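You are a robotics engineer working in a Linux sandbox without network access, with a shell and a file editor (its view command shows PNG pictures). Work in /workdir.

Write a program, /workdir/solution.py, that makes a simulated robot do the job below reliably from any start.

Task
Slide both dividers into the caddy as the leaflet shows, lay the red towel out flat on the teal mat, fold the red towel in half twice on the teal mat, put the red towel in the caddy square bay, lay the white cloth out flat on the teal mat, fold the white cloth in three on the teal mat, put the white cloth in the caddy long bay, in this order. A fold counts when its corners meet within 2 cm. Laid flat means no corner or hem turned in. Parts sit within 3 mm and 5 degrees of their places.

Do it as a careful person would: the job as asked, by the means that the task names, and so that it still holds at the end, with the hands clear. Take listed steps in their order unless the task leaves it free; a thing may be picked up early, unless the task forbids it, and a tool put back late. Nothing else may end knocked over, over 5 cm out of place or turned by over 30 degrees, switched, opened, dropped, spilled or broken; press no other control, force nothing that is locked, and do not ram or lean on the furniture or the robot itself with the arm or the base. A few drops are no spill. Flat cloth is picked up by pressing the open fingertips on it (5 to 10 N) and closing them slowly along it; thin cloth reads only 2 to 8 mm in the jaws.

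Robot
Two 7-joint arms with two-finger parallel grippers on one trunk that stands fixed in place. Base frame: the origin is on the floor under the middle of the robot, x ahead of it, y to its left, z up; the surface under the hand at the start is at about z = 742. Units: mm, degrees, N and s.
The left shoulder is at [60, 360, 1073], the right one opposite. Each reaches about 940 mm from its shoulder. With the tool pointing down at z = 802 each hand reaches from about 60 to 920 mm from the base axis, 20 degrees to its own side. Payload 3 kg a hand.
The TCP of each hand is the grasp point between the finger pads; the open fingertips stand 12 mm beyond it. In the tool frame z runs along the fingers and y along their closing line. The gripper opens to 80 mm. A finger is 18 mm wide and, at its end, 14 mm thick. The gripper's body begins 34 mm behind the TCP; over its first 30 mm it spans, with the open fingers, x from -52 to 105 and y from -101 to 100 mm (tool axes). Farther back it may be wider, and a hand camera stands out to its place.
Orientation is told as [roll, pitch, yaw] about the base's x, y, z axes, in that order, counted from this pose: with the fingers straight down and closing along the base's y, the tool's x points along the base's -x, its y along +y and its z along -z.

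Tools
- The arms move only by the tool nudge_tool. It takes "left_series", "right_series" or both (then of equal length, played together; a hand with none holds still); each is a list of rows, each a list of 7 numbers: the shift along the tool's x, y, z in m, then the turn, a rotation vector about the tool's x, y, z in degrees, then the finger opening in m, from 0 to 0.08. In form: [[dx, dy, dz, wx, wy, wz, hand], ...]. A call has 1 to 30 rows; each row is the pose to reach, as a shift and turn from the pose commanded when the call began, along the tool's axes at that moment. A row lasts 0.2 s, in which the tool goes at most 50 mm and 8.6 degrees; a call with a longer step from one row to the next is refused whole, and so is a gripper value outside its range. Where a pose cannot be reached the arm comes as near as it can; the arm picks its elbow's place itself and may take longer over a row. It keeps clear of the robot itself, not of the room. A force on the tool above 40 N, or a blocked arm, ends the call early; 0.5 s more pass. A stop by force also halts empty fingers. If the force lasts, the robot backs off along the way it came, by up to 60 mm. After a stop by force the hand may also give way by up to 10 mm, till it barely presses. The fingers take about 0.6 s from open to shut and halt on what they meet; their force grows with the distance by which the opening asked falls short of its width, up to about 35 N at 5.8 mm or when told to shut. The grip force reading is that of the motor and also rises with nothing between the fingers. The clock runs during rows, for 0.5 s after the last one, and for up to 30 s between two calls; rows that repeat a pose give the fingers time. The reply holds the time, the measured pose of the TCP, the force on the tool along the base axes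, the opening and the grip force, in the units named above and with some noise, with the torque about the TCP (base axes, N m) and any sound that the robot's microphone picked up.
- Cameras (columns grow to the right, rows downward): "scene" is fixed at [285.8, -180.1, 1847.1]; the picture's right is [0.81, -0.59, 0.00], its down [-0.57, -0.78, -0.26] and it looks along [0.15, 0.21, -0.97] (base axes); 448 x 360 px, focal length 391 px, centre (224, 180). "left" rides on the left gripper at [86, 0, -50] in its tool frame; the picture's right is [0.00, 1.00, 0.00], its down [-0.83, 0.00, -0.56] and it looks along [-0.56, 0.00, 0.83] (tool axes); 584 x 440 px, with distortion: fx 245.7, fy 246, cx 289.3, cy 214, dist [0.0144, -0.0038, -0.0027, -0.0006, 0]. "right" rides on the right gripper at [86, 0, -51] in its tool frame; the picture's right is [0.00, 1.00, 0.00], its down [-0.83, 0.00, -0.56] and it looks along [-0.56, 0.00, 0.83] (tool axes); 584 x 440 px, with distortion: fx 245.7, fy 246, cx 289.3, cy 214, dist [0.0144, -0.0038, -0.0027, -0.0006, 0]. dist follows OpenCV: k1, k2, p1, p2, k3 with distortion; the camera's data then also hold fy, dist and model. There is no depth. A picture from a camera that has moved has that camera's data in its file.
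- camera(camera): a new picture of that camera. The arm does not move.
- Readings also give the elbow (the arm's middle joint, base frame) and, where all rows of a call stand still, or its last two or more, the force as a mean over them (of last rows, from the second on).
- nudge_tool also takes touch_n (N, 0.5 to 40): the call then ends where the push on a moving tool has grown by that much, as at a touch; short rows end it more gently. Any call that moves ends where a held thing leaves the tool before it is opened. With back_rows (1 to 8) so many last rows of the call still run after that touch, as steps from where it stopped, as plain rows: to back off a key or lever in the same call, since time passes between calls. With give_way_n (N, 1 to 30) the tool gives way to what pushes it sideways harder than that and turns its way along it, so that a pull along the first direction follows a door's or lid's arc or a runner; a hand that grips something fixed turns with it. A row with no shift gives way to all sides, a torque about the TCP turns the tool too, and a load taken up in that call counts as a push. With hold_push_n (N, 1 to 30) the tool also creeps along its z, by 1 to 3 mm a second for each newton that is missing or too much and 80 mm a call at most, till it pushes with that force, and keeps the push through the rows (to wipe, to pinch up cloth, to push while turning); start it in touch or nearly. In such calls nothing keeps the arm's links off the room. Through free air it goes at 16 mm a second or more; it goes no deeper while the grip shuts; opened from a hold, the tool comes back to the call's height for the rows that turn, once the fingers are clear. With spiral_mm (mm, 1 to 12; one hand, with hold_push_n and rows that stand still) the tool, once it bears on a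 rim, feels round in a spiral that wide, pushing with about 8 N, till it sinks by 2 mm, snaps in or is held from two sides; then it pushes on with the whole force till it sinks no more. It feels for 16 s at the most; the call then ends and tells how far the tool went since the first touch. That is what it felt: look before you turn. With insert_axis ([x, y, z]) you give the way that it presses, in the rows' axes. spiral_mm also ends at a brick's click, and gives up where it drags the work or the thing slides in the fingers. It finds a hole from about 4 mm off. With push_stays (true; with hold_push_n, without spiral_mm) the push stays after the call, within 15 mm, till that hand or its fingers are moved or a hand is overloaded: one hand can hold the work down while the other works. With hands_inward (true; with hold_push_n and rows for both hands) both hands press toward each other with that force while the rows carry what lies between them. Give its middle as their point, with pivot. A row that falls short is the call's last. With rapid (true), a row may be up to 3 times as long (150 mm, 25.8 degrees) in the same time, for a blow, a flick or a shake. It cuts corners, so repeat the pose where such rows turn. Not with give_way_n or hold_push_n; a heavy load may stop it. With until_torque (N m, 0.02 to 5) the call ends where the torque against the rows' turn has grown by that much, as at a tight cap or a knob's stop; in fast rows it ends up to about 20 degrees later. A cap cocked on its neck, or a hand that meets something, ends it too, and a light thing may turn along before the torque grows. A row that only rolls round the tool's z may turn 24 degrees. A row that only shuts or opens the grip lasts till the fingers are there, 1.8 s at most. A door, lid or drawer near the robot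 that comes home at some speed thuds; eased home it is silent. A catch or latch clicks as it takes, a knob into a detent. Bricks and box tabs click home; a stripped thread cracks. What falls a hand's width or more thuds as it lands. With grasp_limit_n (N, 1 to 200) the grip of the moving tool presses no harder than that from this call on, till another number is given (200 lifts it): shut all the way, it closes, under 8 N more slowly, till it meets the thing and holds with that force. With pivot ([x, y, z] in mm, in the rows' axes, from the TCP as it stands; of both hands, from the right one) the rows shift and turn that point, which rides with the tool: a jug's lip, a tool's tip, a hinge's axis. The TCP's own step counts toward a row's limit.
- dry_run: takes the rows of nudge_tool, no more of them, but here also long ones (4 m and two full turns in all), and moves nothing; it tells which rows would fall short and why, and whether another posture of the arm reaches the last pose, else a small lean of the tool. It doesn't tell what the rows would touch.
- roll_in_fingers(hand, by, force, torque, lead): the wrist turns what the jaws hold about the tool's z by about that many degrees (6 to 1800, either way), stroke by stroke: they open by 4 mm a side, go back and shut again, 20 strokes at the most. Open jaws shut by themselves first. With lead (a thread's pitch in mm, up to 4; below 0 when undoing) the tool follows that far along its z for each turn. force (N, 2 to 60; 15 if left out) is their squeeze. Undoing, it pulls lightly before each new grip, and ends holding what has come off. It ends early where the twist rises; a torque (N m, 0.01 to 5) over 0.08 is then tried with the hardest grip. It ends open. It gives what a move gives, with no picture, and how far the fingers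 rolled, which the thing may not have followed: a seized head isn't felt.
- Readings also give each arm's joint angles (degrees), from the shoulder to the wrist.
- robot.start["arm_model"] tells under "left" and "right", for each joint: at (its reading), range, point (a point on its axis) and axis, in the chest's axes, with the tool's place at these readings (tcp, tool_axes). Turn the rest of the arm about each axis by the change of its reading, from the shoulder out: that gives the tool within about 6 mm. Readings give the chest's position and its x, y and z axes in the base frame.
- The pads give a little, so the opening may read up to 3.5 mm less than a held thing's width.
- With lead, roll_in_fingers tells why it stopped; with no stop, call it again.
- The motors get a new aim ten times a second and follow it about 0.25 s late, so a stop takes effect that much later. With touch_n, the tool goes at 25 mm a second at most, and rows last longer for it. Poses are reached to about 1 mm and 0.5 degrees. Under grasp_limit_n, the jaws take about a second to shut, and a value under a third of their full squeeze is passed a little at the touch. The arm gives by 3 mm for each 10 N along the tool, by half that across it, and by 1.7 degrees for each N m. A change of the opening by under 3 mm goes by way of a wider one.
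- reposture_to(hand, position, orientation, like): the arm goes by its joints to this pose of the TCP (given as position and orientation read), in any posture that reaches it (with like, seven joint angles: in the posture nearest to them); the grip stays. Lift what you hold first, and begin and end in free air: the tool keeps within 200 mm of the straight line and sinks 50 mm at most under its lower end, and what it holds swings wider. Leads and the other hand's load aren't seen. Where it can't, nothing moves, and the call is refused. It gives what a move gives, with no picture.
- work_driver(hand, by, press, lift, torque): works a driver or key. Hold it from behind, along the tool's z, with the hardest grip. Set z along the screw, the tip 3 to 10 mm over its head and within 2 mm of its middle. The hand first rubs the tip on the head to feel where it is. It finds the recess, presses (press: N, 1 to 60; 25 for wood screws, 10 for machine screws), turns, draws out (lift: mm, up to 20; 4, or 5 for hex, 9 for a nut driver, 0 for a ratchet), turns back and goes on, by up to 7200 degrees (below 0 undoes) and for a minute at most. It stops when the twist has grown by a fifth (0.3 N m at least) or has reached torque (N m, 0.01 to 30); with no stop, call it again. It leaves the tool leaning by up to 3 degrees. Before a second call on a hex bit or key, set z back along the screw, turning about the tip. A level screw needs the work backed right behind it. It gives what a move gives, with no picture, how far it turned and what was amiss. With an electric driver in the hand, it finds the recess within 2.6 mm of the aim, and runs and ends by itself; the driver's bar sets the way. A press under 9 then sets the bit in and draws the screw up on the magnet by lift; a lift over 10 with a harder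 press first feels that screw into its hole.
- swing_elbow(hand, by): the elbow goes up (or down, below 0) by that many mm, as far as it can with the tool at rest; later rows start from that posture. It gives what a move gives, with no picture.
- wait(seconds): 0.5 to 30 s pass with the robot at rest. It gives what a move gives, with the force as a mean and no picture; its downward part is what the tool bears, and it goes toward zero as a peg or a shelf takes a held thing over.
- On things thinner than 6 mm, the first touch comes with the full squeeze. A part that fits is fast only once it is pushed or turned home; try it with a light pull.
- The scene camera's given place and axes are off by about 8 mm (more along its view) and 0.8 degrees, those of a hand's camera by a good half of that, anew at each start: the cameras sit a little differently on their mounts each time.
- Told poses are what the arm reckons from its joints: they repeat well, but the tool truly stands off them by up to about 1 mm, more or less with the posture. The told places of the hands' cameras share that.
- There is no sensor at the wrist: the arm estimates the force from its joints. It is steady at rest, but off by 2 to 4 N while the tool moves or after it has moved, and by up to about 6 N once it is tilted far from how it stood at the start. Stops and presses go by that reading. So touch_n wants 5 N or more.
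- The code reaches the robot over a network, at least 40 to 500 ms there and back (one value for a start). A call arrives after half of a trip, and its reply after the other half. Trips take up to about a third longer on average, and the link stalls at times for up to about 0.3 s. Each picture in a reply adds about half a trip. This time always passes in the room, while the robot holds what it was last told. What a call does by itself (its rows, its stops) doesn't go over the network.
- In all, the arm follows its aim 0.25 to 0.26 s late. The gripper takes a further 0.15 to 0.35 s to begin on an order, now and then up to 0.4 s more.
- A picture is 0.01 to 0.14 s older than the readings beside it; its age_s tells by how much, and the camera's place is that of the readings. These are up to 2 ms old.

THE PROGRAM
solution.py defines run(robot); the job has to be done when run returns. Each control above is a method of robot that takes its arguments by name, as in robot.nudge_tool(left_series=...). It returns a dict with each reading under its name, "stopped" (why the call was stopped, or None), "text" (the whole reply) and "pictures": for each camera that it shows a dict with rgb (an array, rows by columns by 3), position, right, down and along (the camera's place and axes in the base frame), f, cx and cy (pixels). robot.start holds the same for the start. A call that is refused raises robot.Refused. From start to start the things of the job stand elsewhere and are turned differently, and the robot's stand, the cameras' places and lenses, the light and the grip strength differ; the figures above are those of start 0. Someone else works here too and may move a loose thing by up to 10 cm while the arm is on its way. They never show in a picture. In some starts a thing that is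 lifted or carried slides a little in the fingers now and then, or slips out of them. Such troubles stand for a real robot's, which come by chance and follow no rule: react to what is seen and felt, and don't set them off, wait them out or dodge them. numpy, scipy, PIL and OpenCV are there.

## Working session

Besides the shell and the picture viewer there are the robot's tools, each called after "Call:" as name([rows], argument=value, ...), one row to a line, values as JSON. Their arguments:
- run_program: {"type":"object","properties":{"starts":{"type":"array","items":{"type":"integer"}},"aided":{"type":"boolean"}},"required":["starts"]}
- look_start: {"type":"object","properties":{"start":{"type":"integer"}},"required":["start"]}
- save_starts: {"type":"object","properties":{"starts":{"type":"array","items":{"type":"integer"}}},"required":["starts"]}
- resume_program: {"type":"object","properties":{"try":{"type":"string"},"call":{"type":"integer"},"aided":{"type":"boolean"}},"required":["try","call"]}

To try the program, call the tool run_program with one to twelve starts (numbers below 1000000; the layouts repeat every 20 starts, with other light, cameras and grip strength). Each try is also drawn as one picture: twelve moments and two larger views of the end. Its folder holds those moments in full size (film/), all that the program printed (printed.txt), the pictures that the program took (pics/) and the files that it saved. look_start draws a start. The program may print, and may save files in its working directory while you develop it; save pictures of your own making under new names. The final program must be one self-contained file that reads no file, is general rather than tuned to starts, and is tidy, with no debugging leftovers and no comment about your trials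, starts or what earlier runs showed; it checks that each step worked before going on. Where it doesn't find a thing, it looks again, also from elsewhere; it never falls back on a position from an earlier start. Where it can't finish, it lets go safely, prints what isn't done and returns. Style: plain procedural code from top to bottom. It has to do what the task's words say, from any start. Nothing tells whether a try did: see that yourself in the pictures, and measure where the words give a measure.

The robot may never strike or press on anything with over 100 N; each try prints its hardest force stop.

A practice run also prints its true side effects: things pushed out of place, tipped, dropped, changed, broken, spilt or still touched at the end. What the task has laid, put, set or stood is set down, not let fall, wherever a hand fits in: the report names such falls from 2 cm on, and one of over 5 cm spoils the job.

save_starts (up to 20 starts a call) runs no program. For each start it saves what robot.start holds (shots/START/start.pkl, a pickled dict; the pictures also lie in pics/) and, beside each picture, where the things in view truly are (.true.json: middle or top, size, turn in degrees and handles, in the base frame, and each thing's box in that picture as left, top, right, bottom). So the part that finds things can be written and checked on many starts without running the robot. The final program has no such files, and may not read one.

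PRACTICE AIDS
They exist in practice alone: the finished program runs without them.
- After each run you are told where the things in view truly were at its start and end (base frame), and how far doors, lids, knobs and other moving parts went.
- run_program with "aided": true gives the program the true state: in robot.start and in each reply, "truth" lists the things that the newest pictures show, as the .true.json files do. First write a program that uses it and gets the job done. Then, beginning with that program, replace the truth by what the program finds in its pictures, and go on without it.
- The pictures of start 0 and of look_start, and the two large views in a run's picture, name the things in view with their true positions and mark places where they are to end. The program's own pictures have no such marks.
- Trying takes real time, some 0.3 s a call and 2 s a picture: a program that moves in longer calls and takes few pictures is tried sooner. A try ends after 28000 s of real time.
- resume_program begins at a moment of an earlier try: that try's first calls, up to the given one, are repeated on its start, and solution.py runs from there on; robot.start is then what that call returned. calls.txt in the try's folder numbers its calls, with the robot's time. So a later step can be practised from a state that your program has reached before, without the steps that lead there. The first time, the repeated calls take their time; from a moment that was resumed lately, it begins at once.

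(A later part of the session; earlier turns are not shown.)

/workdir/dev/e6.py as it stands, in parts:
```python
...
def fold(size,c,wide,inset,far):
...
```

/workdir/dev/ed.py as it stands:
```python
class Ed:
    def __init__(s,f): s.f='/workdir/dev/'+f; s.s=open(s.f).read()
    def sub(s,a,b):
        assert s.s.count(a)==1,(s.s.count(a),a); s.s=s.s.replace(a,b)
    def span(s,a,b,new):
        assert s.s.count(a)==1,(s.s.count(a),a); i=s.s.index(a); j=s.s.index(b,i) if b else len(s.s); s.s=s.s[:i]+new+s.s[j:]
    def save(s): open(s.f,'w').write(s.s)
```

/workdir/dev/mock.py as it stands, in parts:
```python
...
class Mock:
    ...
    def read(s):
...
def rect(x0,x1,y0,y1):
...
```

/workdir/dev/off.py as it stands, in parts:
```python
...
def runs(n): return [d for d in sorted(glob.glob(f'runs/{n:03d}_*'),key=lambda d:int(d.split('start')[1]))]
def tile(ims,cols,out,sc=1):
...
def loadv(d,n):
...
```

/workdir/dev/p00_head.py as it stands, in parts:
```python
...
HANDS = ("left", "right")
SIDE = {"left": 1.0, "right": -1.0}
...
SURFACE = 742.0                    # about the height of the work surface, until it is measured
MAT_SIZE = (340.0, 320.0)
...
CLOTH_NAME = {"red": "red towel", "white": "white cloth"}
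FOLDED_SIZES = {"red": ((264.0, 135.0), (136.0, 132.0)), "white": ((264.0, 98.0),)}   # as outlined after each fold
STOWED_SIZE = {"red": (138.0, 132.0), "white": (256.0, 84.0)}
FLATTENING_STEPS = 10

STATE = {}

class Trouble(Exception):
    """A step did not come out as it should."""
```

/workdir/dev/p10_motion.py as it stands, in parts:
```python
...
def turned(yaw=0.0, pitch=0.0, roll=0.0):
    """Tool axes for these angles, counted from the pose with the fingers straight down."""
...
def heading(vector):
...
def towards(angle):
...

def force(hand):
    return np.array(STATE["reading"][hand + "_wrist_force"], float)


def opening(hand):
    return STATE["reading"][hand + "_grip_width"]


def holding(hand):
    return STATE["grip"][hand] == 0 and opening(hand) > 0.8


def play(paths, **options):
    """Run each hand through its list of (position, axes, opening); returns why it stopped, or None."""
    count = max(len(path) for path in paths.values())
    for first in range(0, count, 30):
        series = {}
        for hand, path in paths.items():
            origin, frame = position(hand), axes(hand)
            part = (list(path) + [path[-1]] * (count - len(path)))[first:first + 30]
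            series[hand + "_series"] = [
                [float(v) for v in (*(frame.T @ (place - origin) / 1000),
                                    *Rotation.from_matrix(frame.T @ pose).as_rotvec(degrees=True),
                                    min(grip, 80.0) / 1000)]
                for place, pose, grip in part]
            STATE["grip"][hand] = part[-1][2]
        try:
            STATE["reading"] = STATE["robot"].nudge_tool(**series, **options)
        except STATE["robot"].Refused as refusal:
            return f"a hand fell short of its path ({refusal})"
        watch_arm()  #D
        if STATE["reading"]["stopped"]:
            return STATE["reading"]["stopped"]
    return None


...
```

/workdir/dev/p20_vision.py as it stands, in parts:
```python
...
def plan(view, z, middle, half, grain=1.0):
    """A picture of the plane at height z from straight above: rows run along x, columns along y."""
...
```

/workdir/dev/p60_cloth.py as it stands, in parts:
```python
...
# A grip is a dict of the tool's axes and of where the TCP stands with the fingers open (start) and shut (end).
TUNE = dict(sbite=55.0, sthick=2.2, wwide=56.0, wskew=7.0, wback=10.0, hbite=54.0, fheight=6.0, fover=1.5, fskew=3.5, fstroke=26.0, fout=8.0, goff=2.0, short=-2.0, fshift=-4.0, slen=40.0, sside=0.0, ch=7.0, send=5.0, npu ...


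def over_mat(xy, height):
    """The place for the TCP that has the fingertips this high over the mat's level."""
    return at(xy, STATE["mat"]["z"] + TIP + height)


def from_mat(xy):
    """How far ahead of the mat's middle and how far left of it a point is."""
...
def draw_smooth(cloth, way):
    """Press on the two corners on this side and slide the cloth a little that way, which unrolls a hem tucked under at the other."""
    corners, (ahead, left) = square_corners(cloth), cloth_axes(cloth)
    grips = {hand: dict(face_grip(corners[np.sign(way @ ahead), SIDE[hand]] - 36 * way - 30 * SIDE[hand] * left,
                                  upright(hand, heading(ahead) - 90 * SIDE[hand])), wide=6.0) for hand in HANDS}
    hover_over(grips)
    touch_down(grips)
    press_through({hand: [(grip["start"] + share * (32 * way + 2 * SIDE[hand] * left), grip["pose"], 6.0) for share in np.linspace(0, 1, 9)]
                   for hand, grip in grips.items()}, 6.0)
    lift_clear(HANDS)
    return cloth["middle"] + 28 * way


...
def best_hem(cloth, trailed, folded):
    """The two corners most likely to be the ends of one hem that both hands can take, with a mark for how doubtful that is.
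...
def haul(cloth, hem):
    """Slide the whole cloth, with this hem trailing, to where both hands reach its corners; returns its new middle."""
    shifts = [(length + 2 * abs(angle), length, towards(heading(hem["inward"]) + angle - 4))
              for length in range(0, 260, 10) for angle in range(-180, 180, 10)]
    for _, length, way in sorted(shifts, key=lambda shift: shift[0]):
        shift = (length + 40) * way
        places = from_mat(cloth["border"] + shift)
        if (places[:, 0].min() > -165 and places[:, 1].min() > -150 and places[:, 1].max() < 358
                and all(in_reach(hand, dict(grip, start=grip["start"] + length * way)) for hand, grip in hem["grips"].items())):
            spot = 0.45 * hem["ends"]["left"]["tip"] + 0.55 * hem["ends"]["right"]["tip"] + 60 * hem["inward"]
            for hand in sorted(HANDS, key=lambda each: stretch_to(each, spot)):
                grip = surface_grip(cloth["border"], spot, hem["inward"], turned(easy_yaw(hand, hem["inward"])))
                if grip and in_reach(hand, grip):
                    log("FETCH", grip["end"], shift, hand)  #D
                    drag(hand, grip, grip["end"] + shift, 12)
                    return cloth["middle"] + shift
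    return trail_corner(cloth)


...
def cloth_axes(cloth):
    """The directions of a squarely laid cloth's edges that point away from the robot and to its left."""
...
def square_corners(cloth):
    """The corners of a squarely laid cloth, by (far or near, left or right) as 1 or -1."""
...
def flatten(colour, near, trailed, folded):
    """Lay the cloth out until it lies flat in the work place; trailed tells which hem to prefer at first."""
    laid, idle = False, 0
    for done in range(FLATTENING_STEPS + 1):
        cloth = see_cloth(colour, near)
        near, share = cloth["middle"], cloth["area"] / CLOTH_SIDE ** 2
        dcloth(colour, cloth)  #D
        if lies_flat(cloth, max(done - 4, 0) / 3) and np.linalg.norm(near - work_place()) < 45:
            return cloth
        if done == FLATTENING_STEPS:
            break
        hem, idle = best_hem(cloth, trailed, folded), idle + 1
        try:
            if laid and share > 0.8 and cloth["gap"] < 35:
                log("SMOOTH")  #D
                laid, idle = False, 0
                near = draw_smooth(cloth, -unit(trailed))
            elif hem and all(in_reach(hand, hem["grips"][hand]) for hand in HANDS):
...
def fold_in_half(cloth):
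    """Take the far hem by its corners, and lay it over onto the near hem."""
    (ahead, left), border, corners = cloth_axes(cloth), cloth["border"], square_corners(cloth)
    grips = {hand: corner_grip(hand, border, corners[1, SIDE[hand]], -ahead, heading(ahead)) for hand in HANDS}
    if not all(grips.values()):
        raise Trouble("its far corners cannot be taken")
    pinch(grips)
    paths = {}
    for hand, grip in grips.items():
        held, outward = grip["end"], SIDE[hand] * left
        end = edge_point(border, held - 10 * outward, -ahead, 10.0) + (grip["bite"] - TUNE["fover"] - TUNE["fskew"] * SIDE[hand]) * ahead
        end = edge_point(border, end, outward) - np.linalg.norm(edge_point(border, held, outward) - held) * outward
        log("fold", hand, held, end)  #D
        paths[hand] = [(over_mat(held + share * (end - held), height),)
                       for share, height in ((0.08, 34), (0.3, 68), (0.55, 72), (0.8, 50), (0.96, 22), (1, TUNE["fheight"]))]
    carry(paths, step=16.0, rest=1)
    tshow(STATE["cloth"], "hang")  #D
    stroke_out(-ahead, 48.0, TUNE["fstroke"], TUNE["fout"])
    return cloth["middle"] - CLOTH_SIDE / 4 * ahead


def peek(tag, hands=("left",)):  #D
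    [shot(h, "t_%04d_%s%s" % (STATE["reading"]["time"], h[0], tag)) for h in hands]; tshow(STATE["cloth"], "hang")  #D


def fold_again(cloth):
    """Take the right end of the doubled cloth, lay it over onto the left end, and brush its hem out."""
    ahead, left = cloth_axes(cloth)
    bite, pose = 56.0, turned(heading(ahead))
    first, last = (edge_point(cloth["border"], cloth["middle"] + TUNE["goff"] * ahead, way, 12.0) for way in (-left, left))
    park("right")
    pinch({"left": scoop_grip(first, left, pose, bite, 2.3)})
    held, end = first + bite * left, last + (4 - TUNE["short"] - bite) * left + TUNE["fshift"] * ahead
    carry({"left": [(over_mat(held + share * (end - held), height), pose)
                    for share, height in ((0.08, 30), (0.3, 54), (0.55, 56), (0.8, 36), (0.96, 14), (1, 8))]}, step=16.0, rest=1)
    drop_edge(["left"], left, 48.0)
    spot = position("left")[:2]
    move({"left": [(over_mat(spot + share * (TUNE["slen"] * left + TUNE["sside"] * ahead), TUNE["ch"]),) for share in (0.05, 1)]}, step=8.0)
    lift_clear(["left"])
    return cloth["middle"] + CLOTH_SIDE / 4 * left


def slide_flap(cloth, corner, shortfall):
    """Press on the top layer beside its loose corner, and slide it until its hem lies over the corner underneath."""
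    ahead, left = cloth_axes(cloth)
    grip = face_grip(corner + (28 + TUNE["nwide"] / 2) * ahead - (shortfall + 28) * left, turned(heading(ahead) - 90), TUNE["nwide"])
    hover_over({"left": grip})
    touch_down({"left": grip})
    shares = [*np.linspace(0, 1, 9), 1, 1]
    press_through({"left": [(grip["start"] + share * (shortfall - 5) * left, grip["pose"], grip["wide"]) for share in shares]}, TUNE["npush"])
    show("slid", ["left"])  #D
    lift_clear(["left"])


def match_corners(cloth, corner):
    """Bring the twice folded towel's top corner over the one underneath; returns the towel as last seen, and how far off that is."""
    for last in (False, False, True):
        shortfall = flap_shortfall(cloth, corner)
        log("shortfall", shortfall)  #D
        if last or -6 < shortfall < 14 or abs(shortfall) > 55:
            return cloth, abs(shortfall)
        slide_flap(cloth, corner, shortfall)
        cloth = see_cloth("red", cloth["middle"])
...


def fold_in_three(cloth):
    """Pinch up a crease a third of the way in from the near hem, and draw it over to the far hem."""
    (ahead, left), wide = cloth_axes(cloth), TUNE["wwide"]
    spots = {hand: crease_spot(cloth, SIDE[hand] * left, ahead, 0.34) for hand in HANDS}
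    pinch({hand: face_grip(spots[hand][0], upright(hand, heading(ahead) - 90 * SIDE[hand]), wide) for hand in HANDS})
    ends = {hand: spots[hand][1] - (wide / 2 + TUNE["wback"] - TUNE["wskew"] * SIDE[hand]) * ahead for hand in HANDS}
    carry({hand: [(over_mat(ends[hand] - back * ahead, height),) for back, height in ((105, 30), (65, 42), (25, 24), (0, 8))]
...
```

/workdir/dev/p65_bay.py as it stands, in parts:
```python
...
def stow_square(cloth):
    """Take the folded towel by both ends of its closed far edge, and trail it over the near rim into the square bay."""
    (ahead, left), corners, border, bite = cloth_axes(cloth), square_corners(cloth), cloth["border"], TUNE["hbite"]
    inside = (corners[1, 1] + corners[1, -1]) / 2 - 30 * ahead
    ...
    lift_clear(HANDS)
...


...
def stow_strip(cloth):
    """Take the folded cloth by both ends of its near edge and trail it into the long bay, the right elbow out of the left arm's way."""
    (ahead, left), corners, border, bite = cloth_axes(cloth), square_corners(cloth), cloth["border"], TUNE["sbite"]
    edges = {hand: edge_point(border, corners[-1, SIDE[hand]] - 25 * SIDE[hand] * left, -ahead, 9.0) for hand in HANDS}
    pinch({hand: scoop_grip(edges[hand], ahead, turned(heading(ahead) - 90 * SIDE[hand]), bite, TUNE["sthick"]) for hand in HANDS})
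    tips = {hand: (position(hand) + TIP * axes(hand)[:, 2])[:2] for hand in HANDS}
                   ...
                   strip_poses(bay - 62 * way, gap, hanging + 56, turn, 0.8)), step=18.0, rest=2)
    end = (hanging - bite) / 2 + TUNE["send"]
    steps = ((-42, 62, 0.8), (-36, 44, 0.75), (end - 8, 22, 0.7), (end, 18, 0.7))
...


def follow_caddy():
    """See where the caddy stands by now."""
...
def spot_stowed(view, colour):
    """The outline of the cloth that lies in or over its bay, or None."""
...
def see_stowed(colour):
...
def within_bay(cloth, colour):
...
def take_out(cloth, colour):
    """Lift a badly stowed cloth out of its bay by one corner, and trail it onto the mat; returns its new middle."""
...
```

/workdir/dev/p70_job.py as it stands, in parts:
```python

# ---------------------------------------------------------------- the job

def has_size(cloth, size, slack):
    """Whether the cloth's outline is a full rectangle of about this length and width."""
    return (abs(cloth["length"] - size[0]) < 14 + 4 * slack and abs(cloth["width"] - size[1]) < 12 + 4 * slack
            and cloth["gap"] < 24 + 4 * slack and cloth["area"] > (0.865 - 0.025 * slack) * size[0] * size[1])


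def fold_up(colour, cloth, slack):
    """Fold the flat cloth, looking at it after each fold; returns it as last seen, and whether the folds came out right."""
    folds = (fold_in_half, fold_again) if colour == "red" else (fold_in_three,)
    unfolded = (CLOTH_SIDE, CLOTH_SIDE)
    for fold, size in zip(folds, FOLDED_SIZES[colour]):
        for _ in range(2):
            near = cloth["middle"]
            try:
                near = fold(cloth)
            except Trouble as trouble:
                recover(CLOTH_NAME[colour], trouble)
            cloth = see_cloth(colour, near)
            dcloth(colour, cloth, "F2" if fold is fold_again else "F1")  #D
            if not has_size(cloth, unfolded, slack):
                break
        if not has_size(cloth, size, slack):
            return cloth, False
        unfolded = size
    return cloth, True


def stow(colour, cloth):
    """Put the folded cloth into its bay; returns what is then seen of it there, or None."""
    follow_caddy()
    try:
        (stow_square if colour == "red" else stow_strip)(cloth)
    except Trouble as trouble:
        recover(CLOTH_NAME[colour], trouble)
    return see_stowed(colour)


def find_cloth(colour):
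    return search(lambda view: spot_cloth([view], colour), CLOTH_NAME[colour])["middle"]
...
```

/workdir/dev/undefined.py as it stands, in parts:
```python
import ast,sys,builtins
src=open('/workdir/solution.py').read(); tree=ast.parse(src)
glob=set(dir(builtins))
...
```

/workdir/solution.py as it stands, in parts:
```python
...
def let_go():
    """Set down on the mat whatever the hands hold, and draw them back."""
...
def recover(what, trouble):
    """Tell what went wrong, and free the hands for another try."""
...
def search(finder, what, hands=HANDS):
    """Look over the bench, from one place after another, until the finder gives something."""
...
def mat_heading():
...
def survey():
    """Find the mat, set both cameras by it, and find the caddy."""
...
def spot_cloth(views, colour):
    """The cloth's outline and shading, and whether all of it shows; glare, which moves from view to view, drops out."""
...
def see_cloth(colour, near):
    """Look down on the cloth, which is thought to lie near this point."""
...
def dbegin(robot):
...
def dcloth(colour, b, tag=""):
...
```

View /workdir/v/a.png

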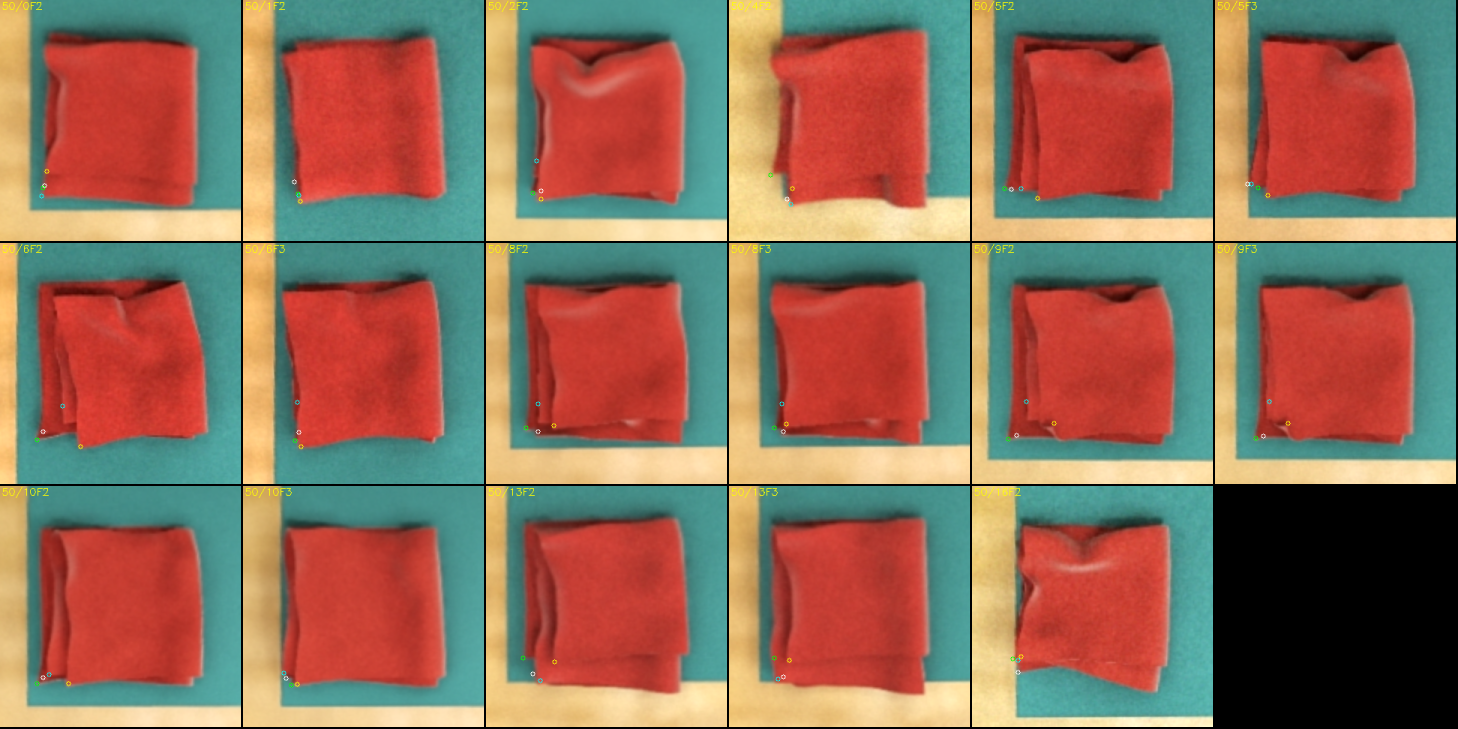

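```bash
cd /workdir/dev; grep -B4 -A2 blocked ../runs/050_start16/log.txt | cut -c1-250; cp p60_cloth.py old_p60_t.txt; cp p70_job.py old_p70_a.txt; python3 - <<'E'
from ed import Ed
e=Ed('p00_head.py')
e.sub('(136.0, 132.0))','(137.0, 131.0))')
e.sub('STOWED_SIZE = {"red": (138.0, 132.0), "white": (256.0, 84.0)}','STOWED_SIZE = {"red": (136.0, 128.0), "white": (256.0, 80.0)}')
e.sub('FLATTENING_STEPS = 10\n','FLATTENING_STEPS = 10\nTIME_FOR_JOB, TIME_FOR_CLOTH = 1320.0, 320.0   # s: what the job may take, and what one go at a cloth takes\n')
e.save()
e=Ed('p10_motion.py')
e.sub('''    except STATE["robot"].Refused as refusal:
        log("REFUSED", hand, place, str(refusal)[:200])  #D
        pass
''','''    except STATE["robot"].Refused:
        pass   # the straight move that follows takes the hand there instead
''')
e.sub('''def holding(hand):''','''def time_left():
    return TIME_FOR_JOB - STATE["reading"]["time"]


def holding(hand):''')
e.save()
e=Ed('p60_cloth.py')
e.span('TUNE = dict(','\n\ndef over_mat','')
e.sub('(grip["bite"] - TUNE["fover"] - TUNE["fskew"] * SIDE[hand])','(grip["bite"] - 1.5 - 3.5 * SIDE[hand])')
e.sub('TUNE["fheight"]','6')
e.sub('48.0, TUNE["fstroke"], TUNE["fout"]','48.0, 26.0, 8.0')
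e.span('def peek(','def fold_again','')
e.sub('cloth["middle"] + TUNE["goff"] * ahead','cloth["middle"]')
e.sub('(4 - TUNE["short"] - bite) * left + TUNE["fshift"] * ahead','(5 - bite) * left - 4 * ahead')
e.sub('''[(over_mat(spot + share * (TUNE["slen"] * left + TUNE["sside"] * ahead), TUNE["ch"]),) for share in (0.05, 1)]''','''[(over_mat(spot + along * left, 7),) for along in (2, 40)]''')
e.sub('corner + (28 + TUNE["nwide"] / 2) * ahead - (shortfall + 28) * left, turned(heading(ahead) - 90), TUNE["nwide"])','corner + 38 * ahead - (shortfall + 28) * left, turned(heading(ahead) - 90), 20.0)')
e.sub('(shortfall - 5) * left, grip["pose"], grip["wide"]) for share in shares]}, TUNE["npush"])','(shortfall - 3) * left, grip["pose"], grip["wide"]) for share in shares]}, 5.0)')
e.sub('-6 < shortfall < 14','-8 < shortfall < 12')
e.sub('(ahead, left), wide = cloth_axes(cloth), TUNE["wwide"]','(ahead, left), wide = cloth_axes(cloth), 56.0')
e.sub('(wide / 2 + TUNE["wback"] - TUNE["wskew"] * SIDE[hand])','(wide / 2 + 10 - 7 * SIDE[hand])')
e.sub('''        places = from_mat(cloth["border"] + shift)
        if (places[:, 0].min() > -165 and places[:, 1].min() > -150 and places[:, 1].max() < 358
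''','''        places = from_mat(cloth["border"] + shift)
        at_mat_edge = -18 < from_mat(hem["grips"]["right"]["start"] + length * way)[1] - MAT_SIZE[1] / 2 < 45
        if (places[:, 0].min() > -165 and places[:, 1].min() > -150 and places[:, 1].max() < 358 and not at_mat_edge
''')
e.sub('if done == FLATTENING_STEPS:','if done == FLATTENING_STEPS or time_left() < TIME_FOR_CLOTH / 3:')
e.save()
e=Ed('p65_bay.py')
e.sub('TUNE["hbite"]','54.0'); e.sub('TUNE["sbite"]','55.0'); e.sub('TUNE["sthick"]','2.2'); e.sub('TUNE["send"]','5')
e.save()
open('p70_job.py','w').write('''

# ---------------------------------------------------------------- the job

def misfit(cloth, size):
    """How far the cloth's outline is from a full rectangle of this length and width: up to 1 is neat."""
    return max(abs(cloth["length"] - size[0]) / 14, abs(cloth["width"] - size[1]) / 12, cloth["gap"] / 24,
               (1 - cloth["area"] / (size[0] * size[1])) / 0.135)


def time_for_another_go(colour):
    return time_left() > TIME_FOR_CLOTH * (2 if colour == "red" else 1)


def passes(colour, step, fault):
    """Whether to go on after a step with this fault; a small one is noted and let pass when no time is left to begin afresh."""
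    log("FAULT", step, fault)  #D
    if fault <= 1:
        return True
    print(f"{CLOTH_NAME[colour]}: {step} is not neat")
    if fault < 2.2 and not time_for_another_go(colour):
        STATE["untidy"].append(f"{step} of the {CLOTH_NAME[colour]}")
        return True
    return False


def make_fold(colour, fold, cloth):
    """Make one fold, once more if the cloth is left as it was; returns the cloth as then seen."""
    before = cloth["area"]
    for _ in range(2):
        near = cloth["middle"]
        try:
            near = fold(cloth)
        except Trouble as trouble:
            recover(CLOTH_NAME[colour], trouble)
        folded = see_cloth(colour, near)
        dcloth(colour, folded, "F2" if fold is fold_again else "F1")  #D
        if folded["area"] < 0.96 * before or misfit(folded, (cloth["length"], cloth["width"])) > 1:
            break
        cloth = folded
    return folded


def fold_towel(cloth):
    """Fold the flat towel in half twice; returns it as last seen, and whether the folds came out right."""
    doubled = make_fold("red", fold_in_half, cloth)
    if not passes("red", "the first fold", misfit(doubled, FOLDED_SIZE["half"])):
        return doubled, False
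    cloth, apart = make_fold("red", fold_again, doubled), math.inf
    if cloth["area"] < 0.65 * doubled["area"]:
        try:
            cloth, apart = match_corners(cloth, square_corners(doubled)[-1, 1])
        except Trouble as trouble:
            recover(CLOTH_NAME["red"], trouble)
    return cloth, passes("red", "the second fold", max(misfit(cloth, FOLDED_SIZE["quarter"]), apart / 18))


def fold_cloth(cloth):
    """Fold the flat cloth in three; returns it as last seen, and whether the fold came out right."""
    cloth = make_fold("white", fold_in_three, cloth)
    return cloth, passes("white", "the fold", misfit(cloth, FOLDED_SIZE["third"]))


def stow(colour, cloth):
    """Put the folded cloth into its bay; returns what is then seen of it there, or None."""
    follow_caddy()
    try:
        (stow_square if colour == "red" else stow_strip)(cloth)
    except Trouble as trouble:
        recover(CLOTH_NAME[colour], trouble)
    return see_stowed(colour)


def find_cloth(colour):
    return search(lambda view: spot_cloth([view], colour), CLOTH_NAME[colour])["middle"]


def put_away(colour):
    """Lay the cloth out flat, fold it and put it into its bay, beginning afresh when a step comes out wrong."""
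    name, ahead = CLOTH_NAME[colour], towards(mat_heading())
    STATE["cloth"] = name; log("VAR", colour)  #D
    near, trailed, folded = find_cloth(colour), ahead * (colour == "red"), False
    while True:
        cloth, neat = (fold_towel if colour == "red" else fold_cloth)(flatten(colour, near, trailed, folded))
        stowed = stow(colour, cloth) if neat else None
        if stowed and within_bay(stowed, colour) and passes(colour, "the lie in the bay", misfit(stowed, STOWED_SIZE[colour]) / 2):
            return
        if time_left() < TIME_FOR_CLOTH:
            raise Trouble(f"the {name} could not be folded and stowed neatly")
        print(f"{name}: beginning afresh")
        if stowed:
            try:
                take_out(stowed, colour)
            except Trouble as trouble:
                recover(name, trouble)
        near = find_cloth(colour) if neat else cloth["middle"]
        trailed, folded = 4 * ahead * (not neat), not stowed


def run(robot):
    STATE.clear()
    STATE.update(robot=robot, reading=robot.start, mat={"z": SURFACE}, untidy=[],
                 grip={hand: robot.start[hand + "_grip_width"] for hand in HANDS},
                 balance={hand: np.ones(3, np.float32) for hand in HANDS}, mount={hand: np.zeros(6) for hand in HANDS})
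    steps = [("slide in the long divider", fit_divider, "long"), ("slide in the short divider", fit_divider, "short"),
             ("flatten, fold and stow the red towel", put_away, "red"), ("flatten, fold and stow the white cloth", put_away, "white")]
    try:
        survey()
        while steps:
            _, step, thing = steps[0]
            step(thing)
            print(f"Done: {steps.pop(0)[0]}")
    except (Trouble, robot.Refused, ValueError, IndexError) as trouble:
        print(f"Stopped: {trouble}")
        log("FAILED", trouble)  #D
    let_go()
    if steps:
        print("Not done: " + "; ".join(step[0] for step in steps))
    if STATE["untidy"]:
        print("Not as neat as asked: " + "; ".join(STATE["untidy"]))
''')
e=Ed('p00_head.py')
e.span('FOLDED_SIZES =','STOWED_SIZE =','FOLDED_SIZE = {"half": (264.0, 134.0), "quarter": (137.0, 131.0), "third": (264.0, 98.0)}   # as outlined from above\n')
e.save()
E
cat > build.py <<'E'
import glob,re
s=''.join(open(f).read() for f in sorted(glob.glob('/workdir/dev/p[0-8][0-9]_*.py')))
s=''.join(l for l in s.splitlines(True) if not l.rstrip().endswith('#D'))
s=re.sub(r'\n{4,}','\n\n\n',s)
open('/workdir/solution.py','w').write(s)
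E
python3 build.py; python3 undefined.py -v; wc -l ../solution.py; grep -n "TUNE\|#D\|log(\|show(" ../solution.py | grep -v "np.log\|math.log\|ribs_show"; awk 'length>150' ../solution.py | wc -l
cat > /tmp/haul.py <<'E'
exec(open('/workdir/dev/off.py').read())
def drag(hand,grip,end,h): print('  drag',hand,grip['end'].round(),(end-grip['end']).round())
def log(*a): pass
for d in runs(47):
    t=open(d+'/log.txt').read()
    if 'VAR white' not in t: continue
    L=[l.split() for l in t.splitlines()]; n=[int(l[2]) for l in L if l[1:2]==['CLOTH']][0]
    vs=[loadv(d,n-1),loadv(d,n)]; c=spot_cloth(vs,'white'); hem=best_hem(c,np.zeros(2),False)
    print(d,[hem['grips'][h]['start'].round() for h in HANDS],[l for l in t.splitlines() if 'FETCH' in l or 'LAY' in l][:2]); haul(c,hem)
    for l in t.splitlines():
        if ' F1 ' in l or ' END ' in l: print('     ',l[:130])
E
python3 /tmp/haul.py
```

```text
[220|1009] swung left [33, 0, -18, 145, 7, 35, -82] 
[222|1013] swung right [49, 17, -9, 125, 30, 32, -72] 
[228|1022] elbow! left 85.2 85.2 [-16, 25, 32, 140, -27, 22, -51]
[237|1074] pinched l: [464.2, 183.0, 757.6] [-9.2, -3.3, -90.9] F[4.8, -1.2, 10.0] w5.9 g20.9 r: [467.7, 83.9, 758.9] [9.9, -15.9, 85.4] F[7.9, 2.3, 7.6] w6.3 g20.1 
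[238|1085] STOP stopped in row 2 (left hand): the arm was blocked (hand on something outside); the commanded pose is now the measured on
[241|1119] square [464.4, 134.7] 74.8
[241|1119] hang red towel [[458, 202, 815], [443, 196, 840], [441, 210, 838], [452, 204, 805]] open 9.0 top 938.0
unused local yaw_and_lean ['y', 'x']
unused local blobs ['count']
unused ['force']
1936 ../solution.py
0
runs/047_start6 [array([679., 363.]), array([699., 238.])] ['[102|326] FETCH [634.0, 284.0] [-146.0, -34.5] left', '[134|426] LAY [508.3, 328.8] [558.3, 213.0] 23.3 3.5 True']
  drag left [634. 284.] [-95. -89.]
      [290|1079] CLOTH 13 F1 [575.3, 50.6] 87.6 LxW 263.4 94.8 gap 6.1 area% 34.7
      [344|1436] CLOTH 16 END [507.9, -377.4] [257, 78, 16] 23.8
runs/047_start8 [array([677., 364.]), array([698., 240.])] ['[111|328] FETCH [633.7, 283.3] [-145.3, -37.1] left', '[148|461] LAY [502.9, 334.4] [551.0, 191.9] 18.8 1.4 True']
  drag left [634. 283.] [-124.  -85.]
      [296|1058] CLOTH 13 F1 [583.1, 55.0] -90.0 LxW 274.0 90.9 gap 18.8 area% 33.6
      [355|1433] CLOTH 16 END [502.9, -381.7] [274, 81, 16] 29.9
runs/047_start9 [array([679., 363.]), array([700., 239.])] ['[107|371] FETCH [634.8, 283.2] [-145.6, -36.2] left', '[142|476] LAY [543.4, 329.9] [549.9, 196.9] 2.8 1.6 True']
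  drag left [635. 283.] [-124.  -84.]
      [278|1060] CLOTH 12 F1 [596.5, 63.3] 88.7 LxW 268.8 102.5 gap 13.5 area% 36.9
      [334|1393] CLOTH 15 END [516.1, -393.6] [255, 91, 20] 28.8
runs/047_start10 [array([678., 364.]), array([700., 240.])] ['[117|339] FETCH [635.2, 282.9] [-145.2, -37.5] left', '[153|470] LAY [539.5, 336.9] [558.3, 196.9] 8.0 1.5 True']
  drag left [635. 283.] [-124.  -85.]
runs/047_start13 [array([678., 364.]), array([699., 238.])] ['[100|326] FETCH [634.1, 283.3] [-145.7, -35.8] left', '[134|448] LAY [498.9, 330.5] [553.5, 189.3] 23.5 3.7 True']
  drag left [634. 283.] [-125.  -83.]
      [265|1018] CLOTH 13 F1 [578.5, 47.1] 89.7 LxW 264.0 96.2 gap 11.2 area% 34.4
      [317|1331] CLOTH 16 END [513.1, -383.2] [255, 175, 78] 33.0
runs/047_start16 [array([675., 366.]), array([699., 238.])] ['[105|304] FETCH [634.0, 282.4] [-159.3, -14.5] left', '[136|385] LAY [530.0, 356.5] [534.0, 215.8] 2.1 1.0 True']
  drag left [634. 282.] [-114.  -81.]
      [263|881] CLOTH 13 F1 [578.4, 54.2] -88.1 LxW 267.2 93.2 gap 16.3 area% 32.7
```

```bash
cd /workdir/dev; python3 - <<'E'
from ed import Ed
e=Ed('p60_cloth.py')
e.sub('''        at_mat_edge = -18 < from_mat(hem["grips"]["right"]["start"] + length * way)[1] - MAT_SIZE[1] / 2 < 45
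''','')
e.sub(' and not at_mat_edge','')
e.save()
e=Ed('p10_motion.py')
e.span('def force(hand):','def opening','')
e.save()
E
cat > /tmp/bay2.py <<'E'
exec(open('/workdir/dev/off.py').read())
ims=[]
for r in (46,47,49):
 for d in runs(r):
  t=open(d+'/log.txt').read(); col='white' if 'VAR white' in t else 'red'
  for l in [l.split() for l in t.splitlines()]:
    if l[1:2]==['CLOTH'] and l[3]=='END':
        v=loadv(d,int(l[2])); s=spot_stowed(v,col)
        print(d,col,s and ([round(s[k]) for k in('length','width','gap')],within_bay(s,col),round(misfit(s,STOWED_SIZE[col])/2,2)))
        if col=='white' and r==47:
            c=plan(v,754,STATE['caddy']['middle'],200); im=np.clip(c['rgb']*255/np.percentile(c['rgb'],99.5),0,255).astype(np.uint8).copy()
            if s: cv2.polylines(im,[np.int32(s['border']-c['origin'])[:,::-1].copy()],True,(0,255,0))
            ims.append(im[::-1,::-1])
tile(ims,4,'v/a.png',0.8)
E
python3 /tmp/bay2.py
```

```text
runs/046_start0 red ([139, 127, 25], True, np.float64(0.53))
runs/046_start3 red ([136, 118, 11], True, 0.61)
runs/046_start4 red ([154, 135, 23], True, 0.64)
runs/046_start5 red ([135, 128, 17], True, 0.5)
runs/046_start6 white ([255, 85, 13], True, np.float64(0.27))
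runs/046_start8 white ([261, 96, 21], False, 0.65)
runs/046_start9 white ([240, 169, 95], False, 3.69)
runs/046_start10 white ([253, 67, 19], True, 1.17)
runs/046_start13 white ([261, 81, 29], True, 0.72)
runs/046_start16 white ([267, 80, 18], True, 0.48)
runs/047_start0 red ([143, 136, 28], True, np.float64(0.59))
runs/047_start2 red ([144, 125, 22], True, 0.46)
runs/047_start4 red ([148, 129, 24], True, np.float64(0.51))
runs/047_start5 red ([148, 143, 21], True, 0.62)
runs/047_start6 white ([257, 78, 16], True, 0.79)
runs/047_start8 white ([274, 81, 16], True, 0.64)
runs/047_start9 white ([255, 91, 20], True, 0.47)
runs/047_start13 white ([255, 175, 78], False, 3.96)
runs/049_start2 red ([138, 123, 12], True, 0.58)
runs/049_start3 red ([134, 132, 16], True, np.float64(0.33))
runs/049_start4 red ([143, 130, 12], True, 0.25)
runs/049_start5 red ([155, 137, 22], True, 0.66)
runs/049_start9 red ([129, 126, 18], True, 0.72)
```

View /workdir/v/a.png

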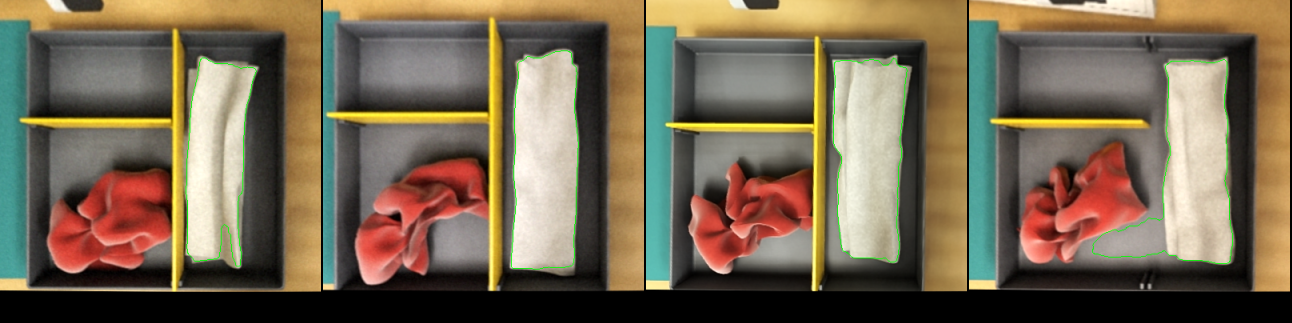

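```bash
cd /workdir/dev; python3 build.py; python3 undefined.py -v; cp ../solution.py final_a.txt; cat > /tmp/logic.py <<'E'
import os,sys
sys.argv=['x']; os.chdir('/tmp')
src=open('/workdir/dev/mock.py').read().split("dbegin(Mock())")[0]
exec(src)
seq=[rect(377,510,-72,188),rect(377,512,56,188),rect(377,512,56,188),rect(545,640,-72,188)]
for c in seq:
    g=np.argwhere(np.ones((125,122)))+[382,61]; c['points']=g.astype(float); c['shades']=np.zeros(len(g))
seq[1]['shades']=np.where(seq[1]['points'][:,1]<160,0.3,0.0)
def survey():
    STATE["mat"] = {"middle": np.array([525.0, 40.0]), "angle": 0.0, "length": 340.0, "width": 320.0, "z": 742.0}
    STATE["caddy"] = {"middle": np.array([510.0, -295.0]), "angle": 0.0}
def fit_divider(k): pass
def find_cloth(c): return np.array([450.,300])
def flatten(*a): return rect(377,637,-72,188)
def see_cloth(*a): print('see',len(seq)); return seq.pop(0)
def follow_caddy(): pass
def see_stowed(c): return rect(385,520,-297,-165) if c=='red' else rect(380,636,-420,-338)
run(Mock())
E
python3 /tmp/logic.py
```

```text
unused local yaw_and_lean ['x', 'y']
unused local blobs ['count']
unused []
Done: slide in the long divider
Done: slide in the short divider
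see 4
see 3
see 2
Done: flatten, fold and stow the red towel
see 1
Done: flatten, fold and stow the white cloth
```

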